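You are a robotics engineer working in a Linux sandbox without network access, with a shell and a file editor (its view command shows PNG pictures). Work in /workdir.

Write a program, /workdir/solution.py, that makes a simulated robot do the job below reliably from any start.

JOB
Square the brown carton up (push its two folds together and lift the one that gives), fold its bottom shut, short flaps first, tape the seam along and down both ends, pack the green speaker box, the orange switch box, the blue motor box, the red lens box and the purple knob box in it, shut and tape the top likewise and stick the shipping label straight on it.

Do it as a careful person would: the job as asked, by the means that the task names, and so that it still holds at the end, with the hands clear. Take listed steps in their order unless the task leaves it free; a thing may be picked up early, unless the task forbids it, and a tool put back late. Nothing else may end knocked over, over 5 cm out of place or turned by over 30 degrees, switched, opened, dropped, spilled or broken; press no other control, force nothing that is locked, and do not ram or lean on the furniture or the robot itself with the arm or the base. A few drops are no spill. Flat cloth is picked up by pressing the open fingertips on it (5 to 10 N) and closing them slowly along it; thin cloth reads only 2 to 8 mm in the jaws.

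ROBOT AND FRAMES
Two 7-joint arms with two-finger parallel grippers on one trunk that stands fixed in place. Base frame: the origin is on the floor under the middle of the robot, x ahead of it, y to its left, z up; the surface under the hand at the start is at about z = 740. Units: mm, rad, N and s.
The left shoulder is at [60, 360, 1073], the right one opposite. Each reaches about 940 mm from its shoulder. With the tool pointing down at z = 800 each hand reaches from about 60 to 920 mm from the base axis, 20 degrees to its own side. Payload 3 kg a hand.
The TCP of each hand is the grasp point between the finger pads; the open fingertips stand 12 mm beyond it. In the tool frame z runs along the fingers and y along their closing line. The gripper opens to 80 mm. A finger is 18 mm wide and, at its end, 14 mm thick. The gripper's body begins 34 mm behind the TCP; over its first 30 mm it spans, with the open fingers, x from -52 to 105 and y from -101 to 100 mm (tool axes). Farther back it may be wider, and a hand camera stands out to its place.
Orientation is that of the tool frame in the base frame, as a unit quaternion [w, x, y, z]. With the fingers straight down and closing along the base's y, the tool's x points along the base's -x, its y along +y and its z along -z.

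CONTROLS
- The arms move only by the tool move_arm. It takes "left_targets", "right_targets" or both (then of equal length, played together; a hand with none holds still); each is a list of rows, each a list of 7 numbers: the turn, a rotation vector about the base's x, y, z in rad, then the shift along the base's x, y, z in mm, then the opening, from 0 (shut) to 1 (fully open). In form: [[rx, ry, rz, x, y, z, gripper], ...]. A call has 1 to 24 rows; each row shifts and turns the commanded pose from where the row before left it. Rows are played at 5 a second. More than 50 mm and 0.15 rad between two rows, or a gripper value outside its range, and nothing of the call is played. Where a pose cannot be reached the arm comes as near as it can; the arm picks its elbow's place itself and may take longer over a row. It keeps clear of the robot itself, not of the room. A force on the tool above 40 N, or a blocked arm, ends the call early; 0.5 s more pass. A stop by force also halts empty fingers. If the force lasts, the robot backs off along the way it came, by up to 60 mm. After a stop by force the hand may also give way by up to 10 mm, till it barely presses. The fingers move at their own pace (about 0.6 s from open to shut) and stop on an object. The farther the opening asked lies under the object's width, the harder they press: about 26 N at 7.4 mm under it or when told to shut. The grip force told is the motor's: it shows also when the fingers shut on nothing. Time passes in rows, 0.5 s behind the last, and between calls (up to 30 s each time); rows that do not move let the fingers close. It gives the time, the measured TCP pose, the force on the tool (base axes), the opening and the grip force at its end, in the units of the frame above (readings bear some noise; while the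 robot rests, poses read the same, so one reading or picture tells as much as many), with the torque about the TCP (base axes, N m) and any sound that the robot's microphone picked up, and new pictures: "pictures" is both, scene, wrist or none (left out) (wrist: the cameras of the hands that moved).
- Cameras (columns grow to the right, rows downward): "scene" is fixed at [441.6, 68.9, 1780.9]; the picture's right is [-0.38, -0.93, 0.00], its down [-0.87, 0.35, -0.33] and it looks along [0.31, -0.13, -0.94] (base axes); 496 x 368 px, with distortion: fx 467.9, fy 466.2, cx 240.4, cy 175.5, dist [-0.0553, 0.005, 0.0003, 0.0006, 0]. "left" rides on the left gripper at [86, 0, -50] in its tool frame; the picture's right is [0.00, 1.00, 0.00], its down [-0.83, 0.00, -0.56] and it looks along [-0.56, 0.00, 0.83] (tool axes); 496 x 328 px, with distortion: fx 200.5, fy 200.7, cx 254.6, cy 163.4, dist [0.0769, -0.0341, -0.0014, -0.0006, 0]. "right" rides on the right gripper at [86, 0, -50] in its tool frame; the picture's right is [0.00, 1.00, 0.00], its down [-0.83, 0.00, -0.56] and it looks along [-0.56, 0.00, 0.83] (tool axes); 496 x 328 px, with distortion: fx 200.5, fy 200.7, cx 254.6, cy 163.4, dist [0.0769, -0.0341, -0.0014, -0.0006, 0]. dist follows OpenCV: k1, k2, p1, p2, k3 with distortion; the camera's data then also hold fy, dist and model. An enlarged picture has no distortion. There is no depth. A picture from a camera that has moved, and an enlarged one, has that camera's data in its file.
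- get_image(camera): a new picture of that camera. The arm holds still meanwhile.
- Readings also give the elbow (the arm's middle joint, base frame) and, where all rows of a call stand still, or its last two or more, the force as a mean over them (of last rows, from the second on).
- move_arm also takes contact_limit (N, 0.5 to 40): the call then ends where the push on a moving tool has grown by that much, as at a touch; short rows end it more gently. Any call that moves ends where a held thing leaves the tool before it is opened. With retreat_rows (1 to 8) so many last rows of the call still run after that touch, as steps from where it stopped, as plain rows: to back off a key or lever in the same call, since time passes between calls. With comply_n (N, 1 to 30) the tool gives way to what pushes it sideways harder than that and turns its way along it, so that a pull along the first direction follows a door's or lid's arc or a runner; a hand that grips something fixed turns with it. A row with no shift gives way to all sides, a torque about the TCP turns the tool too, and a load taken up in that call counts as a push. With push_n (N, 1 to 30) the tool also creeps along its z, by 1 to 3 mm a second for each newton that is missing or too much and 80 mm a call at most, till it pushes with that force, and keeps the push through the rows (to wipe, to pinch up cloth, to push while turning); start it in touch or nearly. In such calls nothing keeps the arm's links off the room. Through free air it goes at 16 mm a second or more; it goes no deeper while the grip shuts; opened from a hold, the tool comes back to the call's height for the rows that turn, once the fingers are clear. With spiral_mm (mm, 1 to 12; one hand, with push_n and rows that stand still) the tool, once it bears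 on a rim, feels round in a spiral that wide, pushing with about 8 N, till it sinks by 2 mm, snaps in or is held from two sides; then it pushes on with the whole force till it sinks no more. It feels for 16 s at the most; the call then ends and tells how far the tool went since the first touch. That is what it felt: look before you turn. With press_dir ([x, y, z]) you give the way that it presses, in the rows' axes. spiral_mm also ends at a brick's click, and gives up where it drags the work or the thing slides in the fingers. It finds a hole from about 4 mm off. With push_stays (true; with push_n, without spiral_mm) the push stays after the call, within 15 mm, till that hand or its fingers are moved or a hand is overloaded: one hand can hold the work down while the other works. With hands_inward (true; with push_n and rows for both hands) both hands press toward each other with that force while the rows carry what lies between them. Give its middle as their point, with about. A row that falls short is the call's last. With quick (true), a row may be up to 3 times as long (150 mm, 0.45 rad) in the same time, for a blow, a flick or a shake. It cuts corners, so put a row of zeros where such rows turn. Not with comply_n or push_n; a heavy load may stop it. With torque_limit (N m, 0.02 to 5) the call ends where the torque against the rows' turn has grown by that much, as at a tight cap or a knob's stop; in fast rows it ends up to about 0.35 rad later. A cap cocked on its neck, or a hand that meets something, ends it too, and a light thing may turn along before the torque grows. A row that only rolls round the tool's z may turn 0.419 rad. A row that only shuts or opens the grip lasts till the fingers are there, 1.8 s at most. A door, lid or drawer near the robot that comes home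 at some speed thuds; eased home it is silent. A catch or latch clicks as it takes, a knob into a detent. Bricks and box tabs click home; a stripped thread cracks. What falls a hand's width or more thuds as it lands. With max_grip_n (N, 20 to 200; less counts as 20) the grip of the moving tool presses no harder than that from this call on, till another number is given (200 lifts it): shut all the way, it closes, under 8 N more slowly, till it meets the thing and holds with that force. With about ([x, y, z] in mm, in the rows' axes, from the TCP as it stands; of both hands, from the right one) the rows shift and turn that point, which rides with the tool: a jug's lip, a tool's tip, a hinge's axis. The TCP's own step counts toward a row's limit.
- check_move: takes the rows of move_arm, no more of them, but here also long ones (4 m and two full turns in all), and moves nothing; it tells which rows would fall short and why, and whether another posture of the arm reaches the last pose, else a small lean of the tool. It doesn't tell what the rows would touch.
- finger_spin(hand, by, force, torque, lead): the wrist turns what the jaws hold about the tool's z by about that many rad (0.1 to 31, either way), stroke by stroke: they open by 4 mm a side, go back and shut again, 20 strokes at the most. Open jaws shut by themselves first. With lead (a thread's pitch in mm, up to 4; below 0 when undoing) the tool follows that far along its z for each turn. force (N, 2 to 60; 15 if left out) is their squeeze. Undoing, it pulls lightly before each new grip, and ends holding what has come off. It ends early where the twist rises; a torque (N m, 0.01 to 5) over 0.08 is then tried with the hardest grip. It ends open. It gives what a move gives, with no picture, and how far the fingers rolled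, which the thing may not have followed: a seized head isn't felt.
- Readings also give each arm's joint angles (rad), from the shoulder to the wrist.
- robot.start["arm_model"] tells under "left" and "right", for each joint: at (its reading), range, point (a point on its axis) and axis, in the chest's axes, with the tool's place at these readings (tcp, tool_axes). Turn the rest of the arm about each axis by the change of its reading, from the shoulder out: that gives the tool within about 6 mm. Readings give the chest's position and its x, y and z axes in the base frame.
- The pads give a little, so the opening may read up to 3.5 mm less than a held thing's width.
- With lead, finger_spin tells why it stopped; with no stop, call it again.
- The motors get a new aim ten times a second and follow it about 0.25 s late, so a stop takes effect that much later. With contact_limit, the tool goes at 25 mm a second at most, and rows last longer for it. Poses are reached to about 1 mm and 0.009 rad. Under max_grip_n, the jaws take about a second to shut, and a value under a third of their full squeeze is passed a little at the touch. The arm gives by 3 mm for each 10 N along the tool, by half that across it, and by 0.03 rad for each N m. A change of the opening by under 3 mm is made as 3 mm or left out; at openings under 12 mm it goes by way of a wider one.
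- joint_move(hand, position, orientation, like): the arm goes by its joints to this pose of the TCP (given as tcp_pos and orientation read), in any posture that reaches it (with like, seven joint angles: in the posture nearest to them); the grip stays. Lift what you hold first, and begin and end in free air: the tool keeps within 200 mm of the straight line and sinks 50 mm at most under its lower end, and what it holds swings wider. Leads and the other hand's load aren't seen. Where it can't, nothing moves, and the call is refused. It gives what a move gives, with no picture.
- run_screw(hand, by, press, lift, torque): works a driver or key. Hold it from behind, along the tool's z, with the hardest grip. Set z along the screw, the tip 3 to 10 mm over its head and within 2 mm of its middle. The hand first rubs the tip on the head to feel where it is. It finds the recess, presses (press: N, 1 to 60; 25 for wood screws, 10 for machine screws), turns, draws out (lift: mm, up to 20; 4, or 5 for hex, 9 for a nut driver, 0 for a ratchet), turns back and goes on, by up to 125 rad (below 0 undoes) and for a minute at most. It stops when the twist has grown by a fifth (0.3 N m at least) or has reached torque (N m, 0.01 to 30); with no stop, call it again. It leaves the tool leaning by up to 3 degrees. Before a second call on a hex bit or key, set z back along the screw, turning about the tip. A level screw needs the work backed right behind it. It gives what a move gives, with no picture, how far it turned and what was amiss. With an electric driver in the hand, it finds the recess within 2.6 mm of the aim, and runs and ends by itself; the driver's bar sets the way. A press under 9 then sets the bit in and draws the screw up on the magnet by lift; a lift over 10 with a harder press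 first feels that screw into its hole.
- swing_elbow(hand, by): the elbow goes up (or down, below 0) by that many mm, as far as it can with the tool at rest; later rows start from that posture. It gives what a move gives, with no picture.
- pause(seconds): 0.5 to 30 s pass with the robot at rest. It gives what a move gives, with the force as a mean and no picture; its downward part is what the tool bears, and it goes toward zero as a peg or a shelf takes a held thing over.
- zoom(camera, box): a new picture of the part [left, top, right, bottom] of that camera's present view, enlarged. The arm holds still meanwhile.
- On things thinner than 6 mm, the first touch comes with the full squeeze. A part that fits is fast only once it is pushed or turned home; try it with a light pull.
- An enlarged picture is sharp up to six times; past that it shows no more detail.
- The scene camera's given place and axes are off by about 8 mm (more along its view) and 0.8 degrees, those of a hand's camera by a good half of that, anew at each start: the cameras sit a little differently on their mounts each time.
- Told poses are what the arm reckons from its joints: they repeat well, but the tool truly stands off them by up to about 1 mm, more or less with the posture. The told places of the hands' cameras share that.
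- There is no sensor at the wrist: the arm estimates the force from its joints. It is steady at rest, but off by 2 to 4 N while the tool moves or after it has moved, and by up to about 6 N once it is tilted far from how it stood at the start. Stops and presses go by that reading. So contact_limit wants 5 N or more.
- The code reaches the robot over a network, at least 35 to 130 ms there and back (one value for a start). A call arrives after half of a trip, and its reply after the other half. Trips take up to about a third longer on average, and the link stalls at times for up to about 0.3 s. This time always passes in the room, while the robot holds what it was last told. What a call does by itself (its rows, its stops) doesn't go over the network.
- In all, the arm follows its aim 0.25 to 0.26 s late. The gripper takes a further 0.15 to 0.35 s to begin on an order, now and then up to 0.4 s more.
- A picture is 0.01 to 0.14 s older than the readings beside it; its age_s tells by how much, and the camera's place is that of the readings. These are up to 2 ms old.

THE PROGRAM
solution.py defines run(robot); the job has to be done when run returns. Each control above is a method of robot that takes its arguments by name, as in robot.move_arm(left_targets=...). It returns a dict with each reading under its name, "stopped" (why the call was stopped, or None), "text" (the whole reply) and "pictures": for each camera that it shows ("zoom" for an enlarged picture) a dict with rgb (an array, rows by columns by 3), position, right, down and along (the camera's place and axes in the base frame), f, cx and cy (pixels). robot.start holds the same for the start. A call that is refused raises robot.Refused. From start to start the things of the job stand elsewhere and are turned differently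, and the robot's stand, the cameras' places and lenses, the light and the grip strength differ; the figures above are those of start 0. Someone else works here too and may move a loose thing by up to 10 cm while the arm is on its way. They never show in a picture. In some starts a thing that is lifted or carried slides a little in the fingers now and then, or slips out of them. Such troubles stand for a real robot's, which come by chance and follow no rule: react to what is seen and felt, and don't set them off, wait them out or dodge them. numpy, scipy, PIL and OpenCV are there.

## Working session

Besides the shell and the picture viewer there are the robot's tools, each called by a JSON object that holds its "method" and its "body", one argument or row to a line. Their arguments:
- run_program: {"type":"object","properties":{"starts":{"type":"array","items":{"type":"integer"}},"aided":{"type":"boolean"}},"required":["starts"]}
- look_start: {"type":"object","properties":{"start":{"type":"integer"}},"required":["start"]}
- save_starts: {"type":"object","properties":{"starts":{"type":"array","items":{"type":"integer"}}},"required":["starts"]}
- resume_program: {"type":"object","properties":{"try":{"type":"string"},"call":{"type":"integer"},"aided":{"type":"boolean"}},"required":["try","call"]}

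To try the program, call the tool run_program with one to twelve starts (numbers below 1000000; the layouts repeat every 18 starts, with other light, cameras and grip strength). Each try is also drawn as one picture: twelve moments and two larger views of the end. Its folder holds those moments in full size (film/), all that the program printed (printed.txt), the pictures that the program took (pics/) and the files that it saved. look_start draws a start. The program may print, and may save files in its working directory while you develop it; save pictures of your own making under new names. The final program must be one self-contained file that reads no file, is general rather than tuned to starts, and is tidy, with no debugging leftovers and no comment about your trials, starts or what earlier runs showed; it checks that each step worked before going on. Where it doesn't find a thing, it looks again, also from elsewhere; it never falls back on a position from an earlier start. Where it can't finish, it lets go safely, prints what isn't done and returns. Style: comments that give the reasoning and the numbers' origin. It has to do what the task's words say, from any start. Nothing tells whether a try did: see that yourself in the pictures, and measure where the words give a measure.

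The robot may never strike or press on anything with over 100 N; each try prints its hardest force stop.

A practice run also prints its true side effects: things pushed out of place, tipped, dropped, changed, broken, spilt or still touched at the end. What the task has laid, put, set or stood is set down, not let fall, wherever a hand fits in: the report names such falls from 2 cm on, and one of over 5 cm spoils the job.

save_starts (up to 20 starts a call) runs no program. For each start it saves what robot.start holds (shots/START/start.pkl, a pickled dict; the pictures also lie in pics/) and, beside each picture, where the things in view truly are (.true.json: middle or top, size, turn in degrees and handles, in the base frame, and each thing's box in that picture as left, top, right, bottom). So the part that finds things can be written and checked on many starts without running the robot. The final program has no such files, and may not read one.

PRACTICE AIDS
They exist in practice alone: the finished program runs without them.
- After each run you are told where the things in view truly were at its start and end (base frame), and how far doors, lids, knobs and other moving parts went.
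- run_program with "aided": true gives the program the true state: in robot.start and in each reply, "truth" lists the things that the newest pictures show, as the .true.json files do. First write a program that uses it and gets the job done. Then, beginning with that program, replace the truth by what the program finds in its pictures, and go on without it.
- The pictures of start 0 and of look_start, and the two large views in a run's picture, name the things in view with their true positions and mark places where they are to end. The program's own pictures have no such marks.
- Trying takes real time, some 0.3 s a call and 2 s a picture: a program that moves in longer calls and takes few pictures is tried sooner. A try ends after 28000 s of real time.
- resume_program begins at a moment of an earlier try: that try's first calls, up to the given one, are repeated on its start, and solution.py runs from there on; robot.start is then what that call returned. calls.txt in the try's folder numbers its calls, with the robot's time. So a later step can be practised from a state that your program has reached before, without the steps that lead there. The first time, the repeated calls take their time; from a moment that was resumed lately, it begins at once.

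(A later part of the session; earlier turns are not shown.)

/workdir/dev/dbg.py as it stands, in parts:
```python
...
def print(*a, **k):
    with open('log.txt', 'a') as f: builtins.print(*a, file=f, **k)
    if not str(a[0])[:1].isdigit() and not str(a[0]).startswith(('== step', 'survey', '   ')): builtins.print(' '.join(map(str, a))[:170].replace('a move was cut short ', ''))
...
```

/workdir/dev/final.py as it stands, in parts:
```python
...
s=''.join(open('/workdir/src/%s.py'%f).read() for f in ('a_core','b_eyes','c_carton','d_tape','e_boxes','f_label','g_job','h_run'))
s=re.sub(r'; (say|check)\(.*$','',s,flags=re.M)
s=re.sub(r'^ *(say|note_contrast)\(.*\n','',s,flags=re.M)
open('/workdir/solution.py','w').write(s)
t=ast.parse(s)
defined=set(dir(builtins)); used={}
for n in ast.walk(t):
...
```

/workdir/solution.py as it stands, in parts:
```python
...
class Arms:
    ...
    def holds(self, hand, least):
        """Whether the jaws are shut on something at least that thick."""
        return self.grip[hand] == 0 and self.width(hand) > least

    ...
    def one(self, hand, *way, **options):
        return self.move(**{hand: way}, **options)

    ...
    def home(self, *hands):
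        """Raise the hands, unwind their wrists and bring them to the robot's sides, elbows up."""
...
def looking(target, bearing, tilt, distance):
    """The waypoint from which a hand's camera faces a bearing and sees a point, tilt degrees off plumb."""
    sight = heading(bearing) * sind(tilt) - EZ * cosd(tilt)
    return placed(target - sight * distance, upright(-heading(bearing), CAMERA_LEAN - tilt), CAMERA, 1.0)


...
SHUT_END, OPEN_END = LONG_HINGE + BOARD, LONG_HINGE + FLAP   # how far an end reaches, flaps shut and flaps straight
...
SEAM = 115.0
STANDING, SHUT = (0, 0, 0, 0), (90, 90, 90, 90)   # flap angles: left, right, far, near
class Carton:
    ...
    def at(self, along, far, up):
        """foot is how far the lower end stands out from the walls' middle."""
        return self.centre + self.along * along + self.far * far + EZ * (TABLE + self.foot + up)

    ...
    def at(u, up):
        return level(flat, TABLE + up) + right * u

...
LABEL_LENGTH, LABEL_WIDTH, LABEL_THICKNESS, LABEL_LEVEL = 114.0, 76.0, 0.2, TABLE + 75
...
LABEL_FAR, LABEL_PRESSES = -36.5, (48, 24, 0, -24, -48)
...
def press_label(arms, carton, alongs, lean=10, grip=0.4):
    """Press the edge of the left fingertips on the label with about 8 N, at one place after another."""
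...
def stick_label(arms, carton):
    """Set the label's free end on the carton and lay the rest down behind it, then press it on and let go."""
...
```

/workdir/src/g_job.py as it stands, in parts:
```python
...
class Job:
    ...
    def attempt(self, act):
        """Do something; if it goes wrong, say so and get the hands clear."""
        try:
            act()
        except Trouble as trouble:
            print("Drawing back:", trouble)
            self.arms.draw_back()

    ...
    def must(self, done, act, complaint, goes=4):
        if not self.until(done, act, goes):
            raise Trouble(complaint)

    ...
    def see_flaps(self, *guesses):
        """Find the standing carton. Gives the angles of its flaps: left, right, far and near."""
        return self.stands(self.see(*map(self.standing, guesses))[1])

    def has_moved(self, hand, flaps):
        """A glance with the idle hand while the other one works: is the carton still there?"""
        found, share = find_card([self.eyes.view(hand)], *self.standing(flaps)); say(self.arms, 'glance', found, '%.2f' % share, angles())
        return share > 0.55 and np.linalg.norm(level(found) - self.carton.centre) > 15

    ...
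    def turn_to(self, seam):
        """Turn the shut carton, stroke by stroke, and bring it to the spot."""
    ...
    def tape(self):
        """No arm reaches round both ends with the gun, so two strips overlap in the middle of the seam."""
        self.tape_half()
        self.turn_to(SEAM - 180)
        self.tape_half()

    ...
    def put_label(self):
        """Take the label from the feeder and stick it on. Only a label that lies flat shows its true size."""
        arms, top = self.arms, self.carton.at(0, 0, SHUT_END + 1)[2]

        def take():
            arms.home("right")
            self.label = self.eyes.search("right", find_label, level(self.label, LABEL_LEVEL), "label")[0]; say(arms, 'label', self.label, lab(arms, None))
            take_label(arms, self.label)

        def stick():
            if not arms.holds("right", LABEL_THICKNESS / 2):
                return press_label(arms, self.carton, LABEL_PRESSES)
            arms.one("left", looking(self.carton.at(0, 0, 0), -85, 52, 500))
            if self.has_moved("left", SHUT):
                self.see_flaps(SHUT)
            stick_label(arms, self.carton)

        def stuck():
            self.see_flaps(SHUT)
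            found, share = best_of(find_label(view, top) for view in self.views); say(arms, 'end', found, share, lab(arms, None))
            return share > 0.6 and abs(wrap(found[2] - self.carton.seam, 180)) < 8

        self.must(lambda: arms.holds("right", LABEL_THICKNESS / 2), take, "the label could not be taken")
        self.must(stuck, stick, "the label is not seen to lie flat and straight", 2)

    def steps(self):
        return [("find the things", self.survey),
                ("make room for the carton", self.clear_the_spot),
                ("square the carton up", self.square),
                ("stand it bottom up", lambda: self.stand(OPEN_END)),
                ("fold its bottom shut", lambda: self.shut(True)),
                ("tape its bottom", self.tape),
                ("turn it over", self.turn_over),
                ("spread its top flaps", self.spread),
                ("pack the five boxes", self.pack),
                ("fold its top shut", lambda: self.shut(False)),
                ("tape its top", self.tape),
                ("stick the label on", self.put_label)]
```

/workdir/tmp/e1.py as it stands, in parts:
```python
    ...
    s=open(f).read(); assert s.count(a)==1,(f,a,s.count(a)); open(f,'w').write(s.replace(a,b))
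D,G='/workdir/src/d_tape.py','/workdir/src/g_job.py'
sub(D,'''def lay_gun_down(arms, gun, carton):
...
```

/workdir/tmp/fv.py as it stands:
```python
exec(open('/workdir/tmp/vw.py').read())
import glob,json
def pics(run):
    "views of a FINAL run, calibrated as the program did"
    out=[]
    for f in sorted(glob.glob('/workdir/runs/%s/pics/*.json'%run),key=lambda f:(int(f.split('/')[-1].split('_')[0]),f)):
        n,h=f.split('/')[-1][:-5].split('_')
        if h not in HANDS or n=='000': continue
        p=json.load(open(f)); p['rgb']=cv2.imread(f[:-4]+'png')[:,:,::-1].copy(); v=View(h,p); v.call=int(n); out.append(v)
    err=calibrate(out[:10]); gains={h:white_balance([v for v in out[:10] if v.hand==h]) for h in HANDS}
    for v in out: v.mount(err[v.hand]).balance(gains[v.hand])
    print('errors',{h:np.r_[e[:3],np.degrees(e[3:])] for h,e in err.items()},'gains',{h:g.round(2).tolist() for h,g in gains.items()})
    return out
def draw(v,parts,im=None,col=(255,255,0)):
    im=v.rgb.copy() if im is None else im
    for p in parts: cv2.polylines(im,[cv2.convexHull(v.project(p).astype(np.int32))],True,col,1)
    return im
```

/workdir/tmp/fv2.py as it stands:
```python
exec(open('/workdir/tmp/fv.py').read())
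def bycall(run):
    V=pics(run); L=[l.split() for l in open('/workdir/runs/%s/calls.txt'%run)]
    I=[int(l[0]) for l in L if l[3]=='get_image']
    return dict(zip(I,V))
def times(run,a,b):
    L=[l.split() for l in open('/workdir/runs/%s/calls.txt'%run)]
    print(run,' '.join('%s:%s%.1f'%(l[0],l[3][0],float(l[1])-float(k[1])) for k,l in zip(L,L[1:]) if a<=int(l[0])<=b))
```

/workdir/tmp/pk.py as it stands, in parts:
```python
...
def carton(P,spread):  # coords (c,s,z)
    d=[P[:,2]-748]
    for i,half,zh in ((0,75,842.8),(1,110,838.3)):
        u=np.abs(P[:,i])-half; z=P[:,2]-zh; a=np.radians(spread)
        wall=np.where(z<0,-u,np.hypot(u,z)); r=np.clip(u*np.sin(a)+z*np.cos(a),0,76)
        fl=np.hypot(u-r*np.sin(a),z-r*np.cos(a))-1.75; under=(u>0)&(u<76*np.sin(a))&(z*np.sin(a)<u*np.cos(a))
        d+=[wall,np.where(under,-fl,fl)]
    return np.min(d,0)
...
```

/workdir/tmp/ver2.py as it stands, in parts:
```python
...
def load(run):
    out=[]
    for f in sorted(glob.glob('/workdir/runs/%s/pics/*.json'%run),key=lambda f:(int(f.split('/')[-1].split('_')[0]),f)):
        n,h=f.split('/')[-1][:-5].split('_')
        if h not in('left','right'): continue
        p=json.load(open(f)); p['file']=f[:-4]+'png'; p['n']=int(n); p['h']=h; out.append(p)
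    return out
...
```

```bash
cd /workdir && sed -n 1516,1582p solution.py; grep -n "may_stop=True" solution.py | cut -c1-170; python3 - <<'E'
exec(open('/workdir/tmp/fv2.py').read())
times('093_start10022',1,40)
times('094_start10022',1,40)
times('091_start9014',1,40)
E
tail -45 runs/091_start9014/calls.txt | awk '{printf "%s:%s%.1f ",$1,substr($4,1,1),$2-p; p=$2}'; echo; tail -45 runs/093_start10021/calls.txt | awk '{printf "%s:%s%.1f ",$1,substr($4,1,1),$2-p; p=$2}'
```

```text
def label_axes(ahead, pitch):
    """Fingers ahead and pitch degrees down, one above the other."""
    return tool(ahead * cosd(pitch) - EZ * sind(pitch), np.cross(ahead, EZ))


def take_label(arms, label):
    """Pinch the label's end, which overhangs the feeder. The hand's body keeps the fingers from lying
    flatter than 36 degrees, so the lower pad first bends that end up until it lies flat on the pad.
    It goes on the end's own arc: pushed along, the label would buckle and wedge between the jaws."""
    ahead = heading(label[2])
    axes = label_axes(ahead, 36)
    bend = level(label, LABEL_LEVEL) - ahead * (LABEL_LENGTH / 2 - LABEL_PANEL)

    def pose(angle, grip, back=0, up=0):
        end = bend + (EZ * sind(angle) - ahead * cosd(angle)) * LABEL_PANEL
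        return placed(end - ahead * back + EZ * up, axes, vec(0, 40 * grip, 12 - LABEL_PINCH), grip)

    arms.home("right")
    arms.posture("right", *pose(0, 0.5, 70, 120)[:2], (-0.65, 1.05, 0.85, 1.6, -2.25, 0.55, 0.1))
    arms.one("right", pose(-5, 0.5, 35))
    arms.one("right", *[pose(angle, 0.5) for angle in (-5, 0, 9, 18, 27, 34)], step=5)
    arms.one("right", *[pose(34, grip) for grip in (0.4, 0.3, 0.2, 0.1, 0) for _ in range(3)])
    arms.one("right", pose(34, 0, 3, 10), pose(34, 0, 10, 40), pose(34, 0, 30, 90), step=8)
    arms.one("right", pose(34, 0, 60, 180))


def press_label(arms, carton, alongs, lean=10, grip=0.4):
    """Press the edge of the left fingertips on the label with about 8 N, at one place after another."""
    def pose(along, up):
        return placed(carton.at(along, LABEL_FAR, SHUT_END + up), upright(carton.along, -lean), vec(9, 0, 12), grip)

    if arms.aim["left"][0][2] > pose(0, 60)[0][2]:
        arms.one("left", pose(70, 120), pose(alongs[0], 15))
    for along in alongs:
        arms.one("left", pose(along, 10), pose(along, -6), step=5)
        if along != alongs[-1]:
            arms.one("left", pose(along, 10))


def stick_label(arms, carton):
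    """Set the label's free end on the carton and lay the rest down behind it, then press it on and let go."""
    def holder(up):
        # The free end sticks at its first touch, so the fingertips sink on an arc about it, as far off as the label hangs.
        pitch = np.interp(up, (16, 72), (50, 36))
        reach = np.sqrt(np.interp(up, (16, 72), (91, 96)) ** 2 - min(up, 72) ** 2)
        point = carton.at(LABEL_LENGTH / 2 - reach, LABEL_FAR, SHUT_END + 2 + up)
        return placed(point, label_axes(carton.along, pitch), vec(0, 0, 12), 0)

    halfway = vec(700, -280, 1020), label_axes(heading(20), 75)
    arms.one("right", halfway, step=30, swing=0.1)
    arms.posture("right", *halfway, (-0.65, 0.4, 0.85, 1.95, -0.35, 0.75, -1.6))
    arms.one("right", holder(170), holder(85), step=30, swing=0.1)
    arms.one("right", *map(holder, range(72, 15, -8)), step=5)
    # The left hand leans far out of the right one's way. Further along, its camera would meet the carton.
    press_label(arms, carton, (38, 18), 45, 0)
    arms.set_grip("right", arms.width("right") / 80 + 0.1)
    point = arms.aim["right"][0]
    arms.one("right", (point - carton.along * 12 + EZ * 4, None), (point - carton.along * 35 + EZ * 4, None), step=4)
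    arms.shift("right", EZ * 80 - carton.along * 110)
    arms.shift("left", EZ * 20)
    press_label(arms, carton, LABEL_PRESSES)


# ---------------------------------------------------------------- the job

226:            self.one(hand, (within_span(hand, level(point, height), axes), axes), may_stop=True)
238:                     (place, upright(-EX)), may_stop=True)
239:            self.posture(hand, place, upright(-EX), HOME_JOINTS, may_stop=True)
246:                self.one(hand, (level(self.aim[hand][0], TABLE + 30), None), step=10, contact_limit=10, may_stop=True)
250:                self.shift(hand, self.aim[hand][1][:, 2] * -50 + EZ * 10, step=12, may_stop=True)
505:        self.arms.move(**{hand: [looking(point, -bearing * SIDE[hand], tilt, 400)] for hand in HANDS}, may_stop=True)
515:            self.arms.posture(hand, *looking(near, bearing, tilt, distance)[:2], HOME_JOINTS, may_stop=True)
772:    arms.move(**both(pose, *[(angle, -6) for angle in (3, *range(6, 85, 6), 87, 90)]), contact_limit=15, may_stop=True)
958:    if not arms.one("right", gun_grasp(gun), step=5, contact_limit=20, may_stop=True) \
995:    arms.one("right", gun_grasp(gun, 1), step=5, contact_limit=15, may_stop=True)
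1151:    arms.one("right", pose(1, 48, 1), step=5, contact_limit=10, may_stop=True)
1407:    if not arms.one("left", pose(-7), step=2.5, contact_limit=8, may_stop=True):
1409:        arms.one("left", *[(arms.aim["left"][0] + offset, axes) for offset in way], step=5, contact_limit=22, may_stop=True)
1451:        arms.one("left", box_grasp(place, 1), step=5, contact_limit=10, may_stop=True)
1469:    arms.one("left", in_carton(carton, place), step=8, contact_limit=12, may_stop=True)
1865:            self.arms.one("right", looking(near, *stop), may_stop=True)
093_start10022 2:j1.7 3:m0.8 4:g0.0 5:g0.1 6:m1.7 7:g0.1 8:g0.0 9:m1.5 10:g0.0 11:g0.1 12:m1.7 13:g0.1 14:g0.1 15:m1.8 16:g0.1 17:g0.0 18:m5.9 19:j0.8 20:m2.8 21:j0.7 22:j4.7 23:g0.1 24:j4.1 25:m2.4 26:m1.6 27:m1.2 28:m1.2 29:m1.4 30:m0.7 31:m1.6 32:j4.2 33:g0.1 34:j4.0 35:m3.0 36:g0.0 37:m0.9 38:m1.5 39:m1.7 40:m1.1
094_start10022 2:j1.7 3:m0.8 4:g0.0 5:g0.1 6:m1.5 7:g0.1 8:g0.1 9:m1.5 10:g0.0 11:g0.1 12:m1.8 13:g0.0 14:g0.1 15:m1.7 16:g0.1 17:g0.1 18:m7.2 19:j0.8 20:m2.7 21:j0.8 22:j6.1 23:g0.1 24:j4.2 25:m2.3 26:m1.8 27:m1.2 28:m1.3 29:m1.4 30:m0.8 31:m1.3 32:j4.3 33:g0.0 34:j4.3 35:m2.9 36:g0.1 37:m0.7 38:m1.4 39:m1.8 40:m1.0
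091_start9014 2:j2.1 3:m0.8 4:g0.1 5:g0.1 6:m1.6 7:g0.1 8:g0.1 9:m1.5 10:g0.1 11:g0.1 12:m1.8 13:g0.1 14:g0.1 15:m1.8 16:g0.0 17:g0.1 18:m6.5 19:j0.8 20:m2.8 21:j0.8 22:j5.3 23:g0.1 24:j4.2 25:m2.4 26:m1.7 27:m1.1 28:m1.6 29:m1.3 30:m0.8 31:m1.4 32:j4.3 33:g0.1 34:j4.1 35:m3.0 36:g0.1 37:m1.0 38:m1.6 39:m2.1 40:m1.0
794:j1463.5 795:j3.8 796:m1.2 797:m3.6 798:m3.6 799:m3.2 800:m1.2 801:m1.5 802:g0.1 803:m2.8 804:j1.5 805:m4.8 806:m4.2 807:m2.4 808:m1.6 809:m0.9 810:m2.2 811:m1.6 812:m2.6 813:m1.4 814:m0.8 815:m2.3 816:m0.9 817:m2.4 818:m0.7 819:m2.4 820:m0.8 821:m2.4 822:m0.9 823:m2.4 824:m1.4 825:m2.9 826:j2.0 827:m0.8 828:m5.3 829:m2.4 830:j1.7 831:m2.4 832:g0.1 833:g0.1 834:m3.3 835:j0.8 836:m2.8 837:j0.8 838:m0.8 
843:j1564.7 844:j3.5 845:m1.1 846:m3.8 847:m3.6 848:m3.1 849:m1.4 850:m1.3 851:g0.1 852:m2.6 853:j1.6 854:m4.8 855:m4.1 856:m2.4 857:m1.5 858:m0.9 859:m2.4 860:m1.5 861:m2.6 862:m1.3 863:m0.9 864:m2.4 865:m0.7 866:m2.4 867:m0.9 868:m2.3 869:m0.9 870:m2.3 871:m0.8 872:m2.3 873:m1.5 874:m2.8 875:j1.8 876:m0.8 877:m5.3 878:m2.4 879:j1.6 880:m2.5 881:g0.1 882:g0.0 883:m3.3 884:j0.7 885:m2.6 886:j0.8 887:m0.7 
```

```bash
cd /workdir && python3 - <<'E'
exec(open('/workdir/tmp/fv2.py').read())
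times('093_start10022',405,450)
times('094_start10022',439,484)
times('091_start9014',425,475)
times('093_start10021',455,505)
E
sed -n 730,776p solution.py; grep -n "LABEL_PRESSES =" -B3 -A2 solution.py
```

```text
093_start10022 405:m0.8 406:m3.2 407:j1.7 408:m1.5 409:j0.8 410:m2.3 411:g0.1 412:g0.0 413:m5.9 414:p4.6 415:m2.5 416:m5.4 417:m0.9 418:p4.6 419:m2.5 420:m1.0 421:m4.7 422:j0.8 423:m0.8 424:m3.2 425:j1.1 426:m2.4 427:g0.0 428:g0.1 429:m5.7 430:j0.8 431:m2.9 432:j1.8 433:g0.0 434:j4.1 435:m1.5 436:g0.0 437:m0.8 438:m1.4 439:m1.5 440:m2.8 441:g0.1 442:m1.6 443:m4.5 444:m1.3 445:m1.4 446:m1.3 447:g0.1 448:m1.4 449:m3.1 450:m1.6
094_start10022 439:m0.8 440:m3.1 441:j1.7 442:m1.6 443:j0.8 444:m2.3 445:g0.0 446:g0.1 447:m6.0 448:p4.5 449:m2.7 450:m5.4 451:m0.9 452:p4.6 453:m2.5 454:m0.8 455:m4.7 456:j0.9 457:m0.7 458:m3.3 459:j1.2 460:m2.3 461:g0.1 462:g0.0 463:m3.7 464:j0.7 465:m2.8 466:j1.8 467:g0.1 468:j4.1 469:m1.3 470:g0.0 471:m0.8 472:m1.4 473:m1.6 474:m3.0 475:g0.0 476:m1.7 477:m4.5 478:m1.5 479:m1.4 480:m1.5 481:g0.1 482:m1.9 483:m3.1 484:m1.6
091_start9014 425:p4.6 426:m2.6 427:m5.4 428:m1.0 429:p4.5 430:m2.6 431:m0.9 432:m4.9 433:j0.8 434:m0.8 435:m3.2 436:j1.2 437:m2.4 438:g0.1 439:g0.1 440:m3.7 441:j0.8 442:m2.8 443:j1.9 444:g0.0 445:j4.4 446:m1.4 447:g0.1 448:m0.8 449:m1.4 450:m2.1 451:m2.6 452:g0.1 453:m1.5 454:m4.5 455:m1.4 456:m1.3 457:m1.4 458:g0.1 459:m1.9 460:m3.2 461:m1.6 462:m1.4 463:m1.6 464:m1.5 465:m1.4 466:m0.8 467:g0.1 468:m0.8 469:m1.2 470:j2.9 471:g0.1 472:j4.0 473:m1.8 474:g0.1 475:m0.8
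093_start10021 455:m3.4 456:j0.8 457:m3.5 458:m1.8 459:m3.9 460:m1.3 461:m1.6 462:m0.9 463:m0.8 464:m3.1 465:j1.6 466:m1.6 467:j0.7 468:m2.4 469:g0.0 470:g0.1 471:m5.8 472:p4.5 473:m2.8 474:m5.4 475:m1.0 476:p4.5 477:m2.6 478:m0.9 479:m4.8 480:j0.7 481:m0.8 482:m3.1 483:j1.2 484:m2.5 485:g0.0 486:g0.1 487:m3.6 488:j0.8 489:m2.7 490:j1.9 491:g0.0 492:j4.4 493:m1.3 494:g0.1 495:m0.7 496:m1.5 497:m1.7 498:m3.1 499:g0.0 500:m1.6 501:m4.4 502:m1.6 503:m1.5 504:m1.3 505:g0.1


def turn_carton(arms, carton, first, last, spot):
    """Take the shut carton between the open fingertips of both hands, turn it and bring it to the spot.
    first and last are the bearings of the line between the hands.
    The fingertips press 20 mm under the top, where the shut flaps stiffen the walls."""
    half = HALF_LONG if abs(wrap(first - carton.seam, 180)) < 45 else HALF_WIDE

    def pose(hand, part, gap, height):
        out = heading(first + (last - first) * part) * SIDE[hand]
        point = carton.at(0, 0, SHUT_END + height) + (spot - carton.centre) * part + out * (half + BOARD + gap)
        return placed(point, upright(out, -6), vec(-9, 0, 8), 0.9)

    arms.move(**both(pose, (0, 30, 60), (0, 30, -20)))
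    arms.move(**both(pose, (0, -2, -20)), step=8)
    arms.move(**both(pose, *[(part, -2, -20) for part in np.linspace(0, 1, int(abs(last - first) / 6) + 3)]), step=15)
    arms.move(**both(pose, (1, 10, -20)), step=6)
    arms.move(**both(pose, (1, 30, 60)))
    return Carton(spot, carton.seam + last - first, carton.foot, carton.flaps)


def tip_over(arms, carton):
    """Lay the carton, which stands on its top flaps with the seam across, on its far side.
    Both hands clamp its end walls with some 12 N, which friction needs to hold it at one point a side,
    and roll it, lifted by 20 mm so that the flaps' tips do not scrape. A touch on the table ends the roll."""
    def pose(hand, angle, gap):
        out, ahead = carton.along * SIDE[hand], turn(carton.along, angle) @ carton.far
        height = OPEN_END * cosd(angle) + (HALF_WIDE + BOARD) * sind(angle) + 20 * min(1, 5 * sind(2 * angle))
        middle = carton.centre + carton.far * angle / 3 + EZ * (TABLE + height)
        point = middle + out * (HALF_LONG + BOARD + gap) - ahead * (HALF_WIDE - 18)
        return placed(point, tool(ahead * cosd(6) - out * sind(6), out), vec(-9, 0, 8), 0.75)

    def above(hand, pitch, far, up):
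        axes = tool(turn(carton.along, pitch) @ carton.far, carton.along * SIDE[hand])
        return carton.at(175 * SIDE[hand], far, up), axes, 0.75

    def aside(hand, away, up):
        return arms.aim[hand][0] + carton.along * away * SIDE[hand] + EZ * up, None

    arms.move(**both(above, (90, -50, 135), (45, -70, 95), (0, -80, 35)))
    arms.move(**both(pose, (0, 30)))
    arms.move(**both(pose, (0, -6)), step=8)
    arms.move(**both(pose, *[(angle, -6) for angle in (3, *range(6, 85, 6), 87, 90)]), contact_limit=15, may_stop=True)
    arms.move(**both(aside, (16, 0)), step=6)
    arms.move(**both(aside, (20, 100)))


1492-# Its near third overhangs the feeder; the jaws take 17 mm of that.
1493-LABEL_PANEL, LABEL_PINCH = LABEL_LENGTH / 3, 17.0
1494-# It goes lengthwise on the near long flap, as the board shows, and is pressed at these places along it.
1495:LABEL_FAR, LABEL_PRESSES = -36.5, (48, 24, 0, -24, -48)
1496-
1497-
```

```bash
cd /workdir && cat dev/final.py | head -30; grep -n "def put_label" src/*.py; python3 - <<'E'
import glob,json,numpy as np
def poses(run):
    out=[]
    for f in sorted(glob.glob('/workdir/runs/%s/pics/*.json'%run),key=lambda f:(int(f.split('/')[-1].split('_')[0]),f)):
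        n,h=f.split('/')[-1][:-5].split('_')
        if h not in('left','right'): continue
        p=json.load(open(f)); a=np.array(p['along'])
        out.append((int(n),h[0],round(np.degrees(np.arccos(-a[2]))),round(np.degrees(np.arctan2(a[1],a[0]))),np.round(p['position']).astype(int).tolist()))
    return out
for run in ('093_start10022','091_start9014','094_start10022'):
    P=poses(run); print(run)
    print(' '.join('%d%s:%d/%d%s'%(n,h,t,b,str(p).replace(' ','')) for n,h,t,b,p in P[12:] if h=='l' and not(t==38 and abs(abs(b)-65)<=1)))
E
sed -n 500,530p solution.py; sed -n 1395,1456p solution.py
```

```text
import re, ast, builtins, sys
s=''.join(open('/workdir/src/%s.py'%f).read() for f in ('a_core','b_eyes','c_carton','d_tape','e_boxes','f_label','g_job','h_run'))
s=re.sub(r'; (say|check)\(.*$','',s,flags=re.M)
s=re.sub(r'^ *(say|note_contrast)\(.*\n','',s,flags=re.M)
open('/workdir/solution.py','w').write(s)
t=ast.parse(s)
defined=set(dir(builtins)); used={}
for n in ast.walk(t):
    if isinstance(n,(ast.FunctionDef,ast.ClassDef)): defined.add(n.name)
    elif isinstance(n,ast.arg): defined.add(n.arg)
    elif isinstance(n,ast.alias): defined.add((n.asname or n.name).split('.')[0])
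    elif isinstance(n,ast.ExceptHandler) and n.name: defined.add(n.name)
    elif isinstance(n,ast.Name):
        if isinstance(n.ctx,ast.Load): used[n.id]=n.lineno
        else: defined.add(n.id)
    elif isinstance(n,ast.Attribute): used.setdefault('.'+n.attr,n.lineno)
print('undefined:',[(k,v) for k,v in used.items() if k[0]!='.' and k not in defined])
print('unused:',[k for k in defined-set(dir(builtins)) if k not in used and '.'+k not in used and not k.startswith('__')])
print(len(s.split('\n')),'lines; longest',max(map(len,s.split('\n'))),'; over 130:',sum(len(l)>130 for l in s.split('\n')))
print('words:',re.findall(r'(?i)\b(?:trials?|tries|starts?|runs?|truth|debug)\b',s))
src/g_job.py:402:    def put_label(self):
093_start10022
27l:36/-4[525,326,1041] 40l:36/-3[544,328,1041] 44l:11/-84[721,372,896] 59l:36/-8[616,288,1041] 63l:11/-99[816,321,894] 78l:36/-15[619,202,1042] 82l:11/168[863,137,895] 96l:36/-17[519,219,1041] 100l:11/-177[765,164,895] 484l:36/-5[561,316,1042] 487l:11/-155[807,322,895] 498l:11/-155[704,31,1071] 508l:11/-155[704,32,1070] 512l:36/-4[439,331,1041] 515l:11/175[691,311,896] 526l:12/-155[705,32,1070] 536l:11/-155[705,32,1070] 540l:36/-10[623,261,1042] 543l:11/-156[868,252,895] 554l:11/-154[705,32,1070] 558l:36/1[520,373,1041] 561l:11/-156[769,402,896] 573l:11/-154[704,33,1070] 577l:36/1[620,374,1042] 580l:11/-156[868,402,895] 591l:12/-154[704,32,1070] 842l:52/-85[601,388,1103]
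091_start9014
27l:36/-5[529,327,1042] 40l:36/-4[547,330,1042] 44l:11/-85[731,375,896] 59l:36/-8[618,288,1042] 63l:11/-99[819,321,894] 78l:36/-17[523,220,1042] 82l:11/-177[767,165,895] 96l:36/-16[622,202,1041] 100l:11/167[866,138,895] 495l:36/-10[624,262,1042] 498l:11/-154[869,253,896] 509l:11/-154[709,31,1071] 519l:11/-155[709,32,1071] 523l:36/-4[443,331,1041] 526l:11/175[696,312,895] 537l:11/-155[708,30,1071] 547l:11/-155[709,31,1070] 551l:36/-5[562,316,1041] 554l:11/-156[809,323,894] 565l:11/-154[709,31,1070] 569l:36/2[522,373,1041] 572l:11/-155[772,403,894] 584l:11/-155[708,31,1071] 588l:36/2[622,373,1042] 591l:11/-154[870,405,895] 602l:11/-153[708,31,1071] 863l:52/-85[602,386,1102]
094_start10022
27l:36/-4[524,326,1041] 40l:36/-4[544,330,1042] 44l:11/-85[732,376,896] 59l:36/-7[615,287,1042] 63l:11/-97[815,321,896] 78l:36/-16[618,202,1042] 82l:11/167[862,137,895] 96l:36/-17[520,219,1042] 100l:11/-178[764,164,895] 518l:36/-5[561,315,1042] 521l:11/-155[808,322,895] 532l:11/-154[705,27,1071] 541l:11/-155[705,27,1070] 546l:36/-4[438,330,1041] 549l:11/177[692,312,895] 560l:11/-156[705,26,1070] 569l:11/-156[705,27,1071] 573l:36/-10[624,261,1042] 577l:11/-155[869,254,895] 602l:11/-154[705,27,1070] 605l:36/-10[623,261,1042] 609l:11/-157[862,255,895] 620l:11/-154[705,27,1070] 624l:36/2[520,373,1041] 627l:11/-156[769,402,896] 638l:11/-154[705,28,1071] 642l:36/2[620,373,1042] 646l:11/-154[867,404,896] 657l:11/-155[704,28,1071] 946l:52/-85[634,412,1103]
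        return [view.balance(self.gains[view.hand]) for view in views]

    def overview(self, point, bearing, tilt):
        """Raise the hands and look at a point from its left and its right."""
        self.arms.home(*HANDS)
        self.arms.move(**{hand: [looking(point, -bearing * SIDE[hand], tilt, 400)] for hand in HANDS}, may_stop=True)
        return [self.view(hand) for hand in HANDS]

    def search(self, hand, finder, near, name, good=0.8):
        """Look toward a place, from one side after another, until the finder is sure.
        Every view is well off plumb: from straight above, the lamps' glare washes out colours."""
        best = None, 0.0
        for twist, tilt, distance in ((0, 36, 330), (-35, 36, 330), (30, 45, 360), (-10, 30, 520)):
            bearing = bearing_of(near - SHOULDER[hand]) + twist * SIDE[hand]
            self.arms.rise(hand, 960, 1.0)
            self.arms.posture(hand, *looking(near, bearing, tilt, distance)[:2], HOME_JOINTS, may_stop=True)
            view = self.view(hand)
            best = best_of([best, finder(view)])
            if best[1] > good:
                break
            if best[1] > 0.3:
                near = level(best[0], near[2])
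        if best[1] < 0.5:
            raise Trouble("the %s is not to be seen" % name)
        return best[0], view


# ---------------------------------------------------------------- the carton: its shape, and finding it

# The carton's measures. Its hinges lie on the inner faces; heights count from the walls' middle.
HALF_LONG, HALF_WIDE, BOARD = 110.0, 75.0, 3.5
def over_box(arms, box):
    """Go high over a place, with the wrist turned so that it reaches both the boxes and the carton."""
    axes = upright(heading(bearing_of(level(box) - SHOULDER["left"]) + 25), BOX_PITCH)
    arms.posture("left", within_span("left", level(box, BOX_TOP + 180), axes), axes, (0.1, 0.4, 0.1, 1.6, -0.2, 1.4, -2.2))


def drag(arms, axes, first, press, *way):
    """Feel for a box's top with the lower edge of the fingertips, press mm deeper, and go on by the way's offsets."""
    def pose(up):
        return placed(first + EZ * up, axes, vec(-9 * np.sign(axes[2, 0]), 0, 12), 0.15)

    arms.one("left", (within_span("left", *pose(120)[:2]), axes, 0.15), pose(20), pose(6))
    if not arms.one("left", pose(-7), step=2.5, contact_limit=8, may_stop=True):
        arms.shift("left", EZ * -press, step=2.5)
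        arms.one("left", *[(arms.aim["left"][0] + offset, axes) for offset in way], step=5, contact_limit=22, may_stop=True)
    arms.rise("left", 950)


def slide_box(arms, box, way):
    """Press on the box's top with some 12 N and slide it."""
    point, axes = sliding_hand(box, way)
    if np.linalg.norm(level(point - SHOULDER["left"])) > 850:
        way = unit(way) * min(np.linalg.norm(way), 100)   # so far out, the wrist bends for no longer a slide
    drag(arms, axes, point, 6, way)


def lay_box_flat(arms, box, height):
    """Press on the top of a box that stands on a narrow side, 7 mm from its edge, and draw it over that edge."""
    out = camera_side(box, box[2] + 90)
    edge, arm = level(box, TABLE) - out * BOX_SIZE[2] / 2, out * 7 + EZ * height
    arc = [turn(np.cross(out, EZ), angle) @ arm - arm for angle in range(5, 56, 5)]
    drag(arms, upright(out, BOX_PITCH), edge + arm, 2.5, *arc)


def grasp_box(arms, eyes, colour, box):
    """Come down on the box, with a last look from just above it, and shut the jaws on it."""
    arms.one("left", box_grasp(box, 130) + (0.85,), box_grasp(box, 45))
    view = eyes.view("left")
    if not still_there(view, colour, box):
        # A small difference is made good here, where the camera is nearest.
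        found, share = find_box(view, colour)
        if share < 0.6 or np.linalg.norm(level(found - box)) > 20 or abs(wrap(found[2] - box[2], 180)) > 6:
            raise Trouble("the %s box has moved" % colour)
        arms.shift("left", level(found - box))
    arms.shift("left", EZ * -23)
    arms.shift("left", EZ * -22, step=10, contact_limit=10)
    arms.set_grip("left", 0)
    if abs(arms.width("left") - BOX_SIZE[1]) > 6:
        raise Trouble("the fingers missed the %s box" % colour)


def set_box_down(arms, *places):
    """Set the box on the first of the places where no other one is felt under it. Gives that place."""
    for place in places:
        arms.one("left", (level(arms.aim["left"][0], max(arms.aim["left"][0][2], BOX_TOP + 55)), None))
        arms.one("left", box_grasp(place, arms.aim["left"][0][2] - BOX_TOP), box_grasp(place, 45))
        arms.one("left", box_grasp(place, 1), step=5, contact_limit=10, may_stop=True)
        if not arms.holds("left", 40) or arms.position("left")[2] < BOX_TOP + 16:
            break
    arms.set_grip("left", 0.85)
    arms.one("left", box_grasp(place, 170))
    return place
```

```bash
cd /workdir && cp src/g_job.py tmp/g_job_093.py && sed -n 402,432p src/g_job.py && python3 - <<'E'
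p='/workdir/src/g_job.py'; s=open(p).read()
a=s.index('    def put_label(self):'); b=s.index('    def steps(self):')
t=s[a:b]
def rep(t,x,y):
    assert t.count(x)==1,x
    return t.replace(x,y)
t=rep(t,'''        """Take the label from the feeder and stick it on. Only a label that lies flat shows its true size."""
        arms, top = self.arms, self.carton.at(0, 0, SHUT_END + 1)[2]
''','''        """Take the label from the feeder and stick it on. Only a label that lies flat shows its true size.
        The left wrist reaches all the places to press only while the carton stands as it did for the tape."""
        arms, top, pressed = self.arms, self.carton.at(0, 0, SHUT_END + 1)[2], False
''')
i=t.index('        def stick():'); j=t.index('        def stuck():')
t=t[:i]+'''        def stick():
            nonlocal pressed
            if arms.holds("right", LABEL_THICKNESS / 2):
                arms.one("left", looking(self.carton.at(0, 0, 0), -85, 52, 500))
                if self.has_moved("left", SHUT):
                    self.see_flaps(SHUT)
                stick_label(arms, self.carton)
            else:
                self.turn_to(SEAM)
                press_label(arms, self.carton, LABEL_PRESSES)
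            pressed = True

'''+t[j:]
t=rep(t,'return share > 0.6 and','return pressed and share > 0.6 and')
t=rep(t,'''        self.must(lambda: arms.holds("right", LABEL_THICKNESS / 2), take,''','''        self.attempt(lambda: self.turn_to(SEAM))
        self.must(lambda: arms.holds("right", LABEL_THICKNESS / 2), take,''')
t=rep(t,'"the label is not seen to lie flat and straight", 2)','"the label is not pressed on flat and straight", 3)')
open(p,'w').write(s[:a]+t+s[b:])
E
python3 dev/final.py; diff tmp/final_093.py solution.py
```

```text
    def put_label(self):
        """Take the label from the feeder and stick it on. Only a label that lies flat shows its true size."""
        arms, top = self.arms, self.carton.at(0, 0, SHUT_END + 1)[2]

        def take():
            arms.home("right")
            self.label = self.eyes.search("right", find_label, level(self.label, LABEL_LEVEL), "label")[0]; say(arms, 'label', self.label, lab(arms, None))
            take_label(arms, self.label)

        def stick():
            if not arms.holds("right", LABEL_THICKNESS / 2):
                return press_label(arms, self.carton, LABEL_PRESSES)
            arms.one("left", looking(self.carton.at(0, 0, 0), -85, 52, 500))
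            if self.has_moved("left", SHUT):
                self.see_flaps(SHUT)
            stick_label(arms, self.carton)

        def stuck():
            self.see_flaps(SHUT)
            found, share = best_of(find_label(view, top) for view in self.views); say(arms, 'end', found, share, lab(arms, None))
            return share > 0.6 and abs(wrap(found[2] - self.carton.seam, 180)) < 8

        self.must(lambda: arms.holds("right", LABEL_THICKNESS / 2), take, "the label could not be taken")
        self.must(stuck, stick, "the label is not seen to lie flat and straight", 2)

    def steps(self):
        return [("find the things", self.survey),
                ("make room for the carton", self.clear_the_spot),
                ("square the carton up", self.square),
                ("stand it bottom up", lambda: self.stand(OPEN_END)),
                ("fold its bottom shut", lambda: self.shut(True)),
undefined: []
unused: ['_', 'run']
2041 lines; longest 125 ; over 130: 0
words: ['start', 'runs', 'tries', 'run']
1979,1980c1979,1981
<         """Take the label from the feeder and stick it on. Only a label that lies flat shows its true size."""
<         arms, top = self.arms, self.carton.at(0, 0, SHUT_END + 1)[2]
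---
>         """Take the label from the feeder and stick it on. Only a label that lies flat shows its true size.
>         The left wrist reaches all the places to press only while the carton stands as it did for the tape."""
>         arms, top, pressed = self.arms, self.carton.at(0, 0, SHUT_END + 1)[2], False
1988,1993c1989,1998
<             if not arms.holds("right", LABEL_THICKNESS / 2):
<                 return press_label(arms, self.carton, LABEL_PRESSES)
<             arms.one("left", looking(self.carton.at(0, 0, 0), -85, 52, 500))
<             if self.has_moved("left", SHUT):
<                 self.see_flaps(SHUT)
<             stick_label(arms, self.carton)
---
>             nonlocal pressed
>             if arms.holds("right", LABEL_THICKNESS / 2):
>                 arms.one("left", looking(self.carton.at(0, 0, 0), -85, 52, 500))
>                 if self.has_moved("left", SHUT):
>                     self.see_flaps(SHUT)
>                 stick_label(arms, self.carton)
>             else:
>                 self.turn_to(SEAM)
>                 press_label(arms, self.carton, LABEL_PRESSES)
>             pressed = True
1998c2003
<             return share > 0.6 and abs(wrap(found[2] - self.carton.seam, 180)) < 8
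---
>             return pressed and share > 0.6 and abs(wrap(found[2] - self.carton.seam, 180)) < 8
1999a2005
>         self.attempt(lambda: self.turn_to(SEAM))
2001c2007
<         self.must(stuck, stick, "the label is not seen to lie flat and straight", 2)
---
>         self.must(stuck, stick, "the label is not pressed on flat and straight", 3)
```

```bash
cd /workdir && python3 - <<'E'
p='/workdir/src/g_job.py'; s=open(p).read()
for x,y in (("The left wrist reaches all the places to press only while the carton stands as it did for the tape.","The hands' ways are laid out for a carton that stands as it did for the tape, so it is turned back first."),
('''                self.turn_to(SEAM)
                press_label(''','''                self.turn_to(SEAM)
                arms.home("right")
                press_label(''')):
    assert s.count(x)==1; s=s.replace(x,y)
open(p,'w').write(s)
E
python3 dev/final.py && cp solution.py tmp/final_095.py && sed -n 1978,2010p solution.py && python3 -c "import solution"
```

```text
undefined: []
unused: ['run', '_']
2042 lines; longest 125 ; over 130: 0
words: ['start', 'runs', 'tries', 'run']
    def put_label(self):
        """Take the label from the feeder and stick it on. Only a label that lies flat shows its true size.
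        The hands' ways are laid out for a carton that stands as it did for the tape, so it is turned back first."""
        arms, top, pressed = self.arms, self.carton.at(0, 0, SHUT_END + 1)[2], False

        def take():
            arms.home("right")
            self.label = self.eyes.search("right", find_label, level(self.label, LABEL_LEVEL), "label")[0]
            take_label(arms, self.label)

        def stick():
            nonlocal pressed
            if arms.holds("right", LABEL_THICKNESS / 2):
                arms.one("left", looking(self.carton.at(0, 0, 0), -85, 52, 500))
                if self.has_moved("left", SHUT):
                    self.see_flaps(SHUT)
                stick_label(arms, self.carton)
            else:
                self.turn_to(SEAM)
                arms.home("right")
                press_label(arms, self.carton, LABEL_PRESSES)
            pressed = True

        def stuck():
            self.see_flaps(SHUT)
            found, share = best_of(find_label(view, top) for view in self.views)
            return pressed and share > 0.6 and abs(wrap(found[2] - self.carton.seam, 180)) < 8

        self.attempt(lambda: self.turn_to(SEAM))
        self.must(lambda: arms.holds("right", LABEL_THICKNESS / 2), take, "the label could not be taken")
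        self.must(stuck, stick, "the label is not pressed on flat and straight", 3)

    def steps(self):
```

{"method": "run_program", "body": {
  "starts": [11001,11002,11004,11005,11009,11012,11013,11015,11016,11017,11018,11021]
}}

```text
start 11001: the program ran to its end; ended at 1617 s after 867 calls; force stops 0; side effects: none; picture: runs/095_start11001/film.png
truly, at the start (base frame, mm): brown carton middle [660.0, -35.0, 742.0], turned -92.0 degrees; green speaker box middle [651.0, 144.0, 757.0], turned -73.0 degrees; brown carton inside top [615.0, -34.0, 818.0], turned -92.0 degrees; orange switch box middle [777.0, 283.0, 757.0], turned 9.0 degrees; blue motor box middle [630.0, 250.0, 757.0], turned -9.0 degrees; red lens box middle [625.0, 378.0, 757.0], turned -11.0 degrees; purple knob box middle [786.0, 170.0, 757.0], turned -60.0 degrees; shipping label middle [887.0, -343.0, 815.0], turned -88.0 degrees; brown carton back wall middle [656.0, -185.0, 751.0], turned to 178.0 degrees (shut 90.0, open 0.0); brown carton back bottom flap middle [567.0, -182.0, 751.0], turned to 0.0 degrees (shut 90.0, open 0.0); brown carton back top flap middle [745.0, -187.0, 751.0], turned to 0.0 degrees (shut 90.0, open 0.0); brown carton front bottom flap middle [571.0, -32.0, 742.0], turned to 0.0 degrees (shut 90.0, open 0.0); brown carton left wall middle [661.0, 0.0, 748.0], turned to 2.0 degrees (shut 90.0, open 0.0); brown carton left bottom flap middle [576.0, 3.0, 748.0], turned to 0.0 degrees (shut 90.0, open 0.0); brown carton front top flap middle [749.0, -37.0, 742.0], turned to 0.0 degrees (shut 90.0, open 0.0); brown carton left top flap middle [746.0, -2.0, 748.0], turned to 0.0 degrees (shut 90.0, open 0.0)
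truly, at the end (base frame, mm): brown carton middle [721.0, 28.0, 792.0], turned -66.0 degrees; shipping label middle [620.0, -20.0, 845.0], turned 25.0 degrees; brown carton right top flap middle [681.0, -73.0, 839.0], turned to 89.7 degrees (shut 90.0, open 0.0); brown carton left top flap middle [622.0, 62.0, 839.0], turned to 89.7 degrees (shut 90.0, open 0.0); brown carton right wall middle [698.0, -108.0, 792.0], turned to 88.1 degrees (shut 90.0, open 0.0); brown carton left wall middle [605.0, 96.0, 792.0], turned to 88.1 degrees (shut 90.0, open 0.0); red tape gun middle [709.0, -485.0, 769.0], turned 2.0 degrees; brown carton back top flap middle [618.0, -24.0, 843.0], turned to 89.4 degrees (shut 90.0, open 0.0); brown carton front top flap middle [686.0, 12.0, 843.0], turned to 89.4 degrees (shut 90.0, open 0.0); label feeder middle [913.0, -342.0, 777.0], turned -88.0 degrees; brown carton back wall middle [583.0, -40.0, 792.0], turned to 91.9 degrees (shut 90.0, open 0.0)
truly, parts that move: brown carton back wall turns from 90 (shut) to 0 (open) degrees: 178 at the start, 45 to 178 on the way, 91.9 at the end; brown carton back bottom flap turns from 90 (shut) to 0 (open) degrees: 0 at the start, -2.3 to 90.3 on the way, 90 at the end; brown carton back top flap turns from 90 (shut) to 0 (open) degrees: 0 at the start, -90.3 to 89.6 on the way, 89.4 at the end; brown carton front bottom flap turns from 90 (shut) to 0 (open) degrees: 0 at the start, 0 to 90.3 on the way, 90 at the end; brown carton left wall turns from 90 (shut) to 0 (open) degrees: 2 at the start, 2 to 135 on the way, 88.1 at the end; brown carton left bottom flap turns from 90 (shut) to 0 (open) degrees: 0 at the start, 0 to 148 on the way, 89.7 at the end; brown carton front top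 flap turns from 90 (shut) to 0 (open) degrees: 0 at the start, -91.2 to 90 on the way, 89.4 at the end; brown carton left top flap turns from 90 (shut) to 0 (open) degrees: 0 at the start, -108.9 to 107.2 on the way, 89.7 at the end
Drawing back: a move was cut short (stopped in row 4 (right hand): the force on the tool changed by as much as was asked; the commanded pose now lies on the row's line, as far along as the tool got)

start 11002: the program ran to its end; ended at 1544 s after 815 calls; force stops 0; side effects: none; picture: runs/095_start11002/film.png
truly, at the start (base frame, mm): brown carton middle [695.0, -23.0, 742.0], turned -91.0 degrees; green speaker box middle [569.0, 240.0, 757.0], turned 124.0 degrees; brown carton inside top [651.0, -22.0, 818.0], turned -91.0 degrees; orange switch box middle [627.0, 381.0, 757.0], turned 32.0 degrees; blue motor box middle [800.0, 323.0, 757.0], turned -111.0 degrees; red lens box middle [686.0, 258.0, 757.0], turned -84.0 degrees; purple knob box middle [765.0, 206.0, 757.0], turned 100.0 degrees; shipping label middle [931.0, -307.0, 815.0], turned -87.0 degrees; brown carton back wall middle [693.0, -173.0, 751.0], turned to 178.0 degrees (shut 90.0, open 0.0); brown carton back bottom flap middle [605.0, -172.0, 751.0], turned to 0.0 degrees (shut 90.0, open 0.0); brown carton back top flap middle [782.0, -174.0, 751.0], turned to 0.0 degrees (shut 90.0, open 0.0); brown carton front bottom flap middle [606.0, -22.0, 742.0], turned to 0.0 degrees (shut 90.0, open 0.0); brown carton left wall middle [696.0, 12.0, 748.0], turned to 2.0 degrees (shut 90.0, open 0.0); brown carton left bottom flap middle [611.0, 13.0, 748.0], turned to 0.0 degrees (shut 90.0, open 0.0); brown carton front top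 flap middle [784.0, -24.0, 742.0], turned to 0.0 degrees (shut 90.0, open 0.0); brown carton left top flap middle [781.0, 11.0, 748.0], turned to 0.0 degrees (shut 90.0, open 0.0)
truly, at the end (base frame, mm): brown carton middle [730.0, 27.0, 792.0], turned -66.0 degrees; shipping label middle [628.0, -17.0, 846.0], turned 24.0 degrees; brown carton right top flap middle [689.0, -74.0, 839.0], turned to 89.6 degrees (shut 90.0, open 0.0); brown carton left top flap middle [632.0, 62.0, 839.0], turned to 89.6 degrees (shut 90.0, open 0.0); brown carton right wall middle [705.0, -108.0, 792.0], turned to 88.0 degrees (shut 90.0, open 0.0); brown carton left wall middle [615.0, 96.0, 792.0], turned to 88.0 degrees (shut 90.0, open 0.0); red tape gun middle [729.0, -475.0, 769.0], turned 4.0 degrees; brown carton back top flap middle [626.0, -24.0, 844.0], turned to 88.8 degrees (shut 90.0, open 0.0); brown carton front top flap middle [695.0, 12.0, 844.0], turned to 88.8 degrees (shut 90.0, open 0.0); brown carton back wall middle [591.0, -39.0, 792.0], turned to 92.0 degrees (shut 90.0, open 0.0); label feeder middle [957.0, -306.0, 777.0], turned -87.0 degrees
truly, parts that move: brown carton back wall turns from 90 (shut) to 0 (open) degrees: 178 at the start, 45 to 178 on the way, 92 at the end; brown carton back bottom flap turns from 90 (shut) to 0 (open) degrees: 0 at the start, -2.2 to 90.3 on the way, 90 at the end; brown carton back top flap turns from 90 (shut) to 0 (open) degrees: 0 at the start, -89.2 to 89 on the way, 88.8 at the end; brown carton front bottom flap turns from 90 (shut) to 0 (open) degrees: 0 at the start, 0 to 90.4 on the way, 90 at the end; brown carton left wall turns from 90 (shut) to 0 (open) degrees: 2 at the start, 2 to 135 on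 the way, 88 at the end; brown carton left bottom flap turns from 90 (shut) to 0 (open) degrees: 0 at the start, 0 to 151.2 on the way, 89.7 at the end; brown carton front top flap turns from 90 (shut) to 0 (open) degrees: 0 at the start, -91.3 to 89.1 on the way, 88.8 at the end; brown carton left top flap turns from 90 (shut) to 0 (open) degrees: 0 at the start, -108.5 to 107.2 on the way, 89.6 at the end

start 11004: the program ran to its end; ended at 1625 s after 845 calls; force stops 0; side effects: none; picture: runs/095_start11004/film.png
truly, at the start (base frame, mm): brown carton middle [686.0, -33.0, 742.0], turned -107.0 degrees; green speaker box middle [676.0, 410.0, 757.0], turned 69.0 degrees; brown carton inside top [643.0, -20.0, 818.0], turned -107.0 degrees; orange switch box middle [745.0, 174.0, 757.0], turned 69.0 degrees; blue motor box middle [706.0, 276.0, 757.0], turned -80.0 degrees; red lens box middle [583.0, 169.0, 757.0], turned -10.0 degrees; purple knob box middle [889.0, 310.0, 757.0], turned -69.0 degrees; shipping label middle [870.0, -295.0, 815.0], turned -90.0 degrees; brown carton back wall middle [643.0, -176.0, 751.0], turned to 178.0 degrees (shut 90.0, open 0.0); brown carton back bottom flap middle [558.0, -151.0, 751.0], turned to 0.0 degrees (shut 90.0, open 0.0); brown carton back top flap middle [728.0, -202.0, 751.0], turned to 0.0 degrees (shut 90.0, open 0.0); brown carton front bottom flap middle [601.0, -7.0, 742.0], turned to 0.0 degrees (shut 90.0, open 0.0); brown carton left wall middle [696.0, 1.0, 748.0], turned to 2.0 degrees (shut 90.0, open 0.0); brown carton left bottom flap middle [615.0, 25.0, 748.0], turned to 0.0 degrees (shut 90.0, open 0.0); brown carton front top flap middle [771.0, -58.0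, 742.0], turned to 0.0 degrees (shut 90.0, open 0.0); brown carton left top flap middle [777.0, -23.0, 748.0], turned to 0.0 degrees (shut 90.0, open 0.0)
truly, at the end (base frame, mm): brown carton middle [703.0, 28.0, 792.0], turned -65.0 degrees; shipping label middle [599.0, -21.0, 845.0], turned 24.0 degrees; brown carton right top flap middle [664.0, -74.0, 839.0], turned to 89.7 degrees (shut 90.0, open 0.0); brown carton right wall middle [681.0, -108.0, 792.0], turned to 87.9 degrees (shut 90.0, open 0.0); brown carton left top flap middle [604.0, 61.0, 839.0], turned to 89.7 degrees (shut 90.0, open 0.0); brown carton left wall middle [587.0, 95.0, 792.0], turned to 87.9 degrees (shut 90.0, open 0.0); red tape gun middle [727.0, -483.0, 769.0], turned 8.0 degrees; brown carton back top flap middle [600.0, -25.0, 843.0], turned to 89.9 degrees (shut 90.0, open 0.0); brown carton front top flap middle [668.0, 12.0, 843.0], turned to 89.9 degrees (shut 90.0, open 0.0); label feeder middle [896.0, -295.0, 777.0], turned -90.0 degrees; brown carton back wall middle [565.0, -41.0, 792.0], turned to 92.1 degrees (shut 90.0, open 0.0)
truly, parts that move: brown carton back wall turns from 90 (shut) to 0 (open) degrees: 178 at the start, 45 to 178 on the way, 92.1 at the end; brown carton back bottom flap turns from 90 (shut) to 0 (open) degrees: 0 at the start, -2.3 to 90.3 on the way, 90 at the end; brown carton back top flap turns from 90 (shut) to 0 (open) degrees: 0 at the start, -90.1 to 90 on the way, 89.9 at the end; brown carton front bottom flap turns from 90 (shut) to 0 (open) degrees: 0 at the start, -0.7 to 90.3 on the way, 90 at the end; brown carton left wall turns from 90 (shut) to 0 (open) degrees: 2 at the start, 2 to 135 on the way, 87.9 at the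 end; brown carton left bottom flap turns from 90 (shut) to 0 (open) degrees: 0 at the start, 0 to 148.8 on the way, 89.7 at the end; brown carton front top flap turns from 90 (shut) to 0 (open) degrees: 0 at the start, -91.3 to 90.1 on the way, 89.9 at the end; brown carton left top flap turns from 90 (shut) to 0 (open) degrees: 0 at the start, -108 to 107.2 on the way, 89.7 at the end

start 11005: the program ran to its end; ended at 1600 s after 859 calls; force stops 0; side effects: none; picture: runs/095_start11005/film.png
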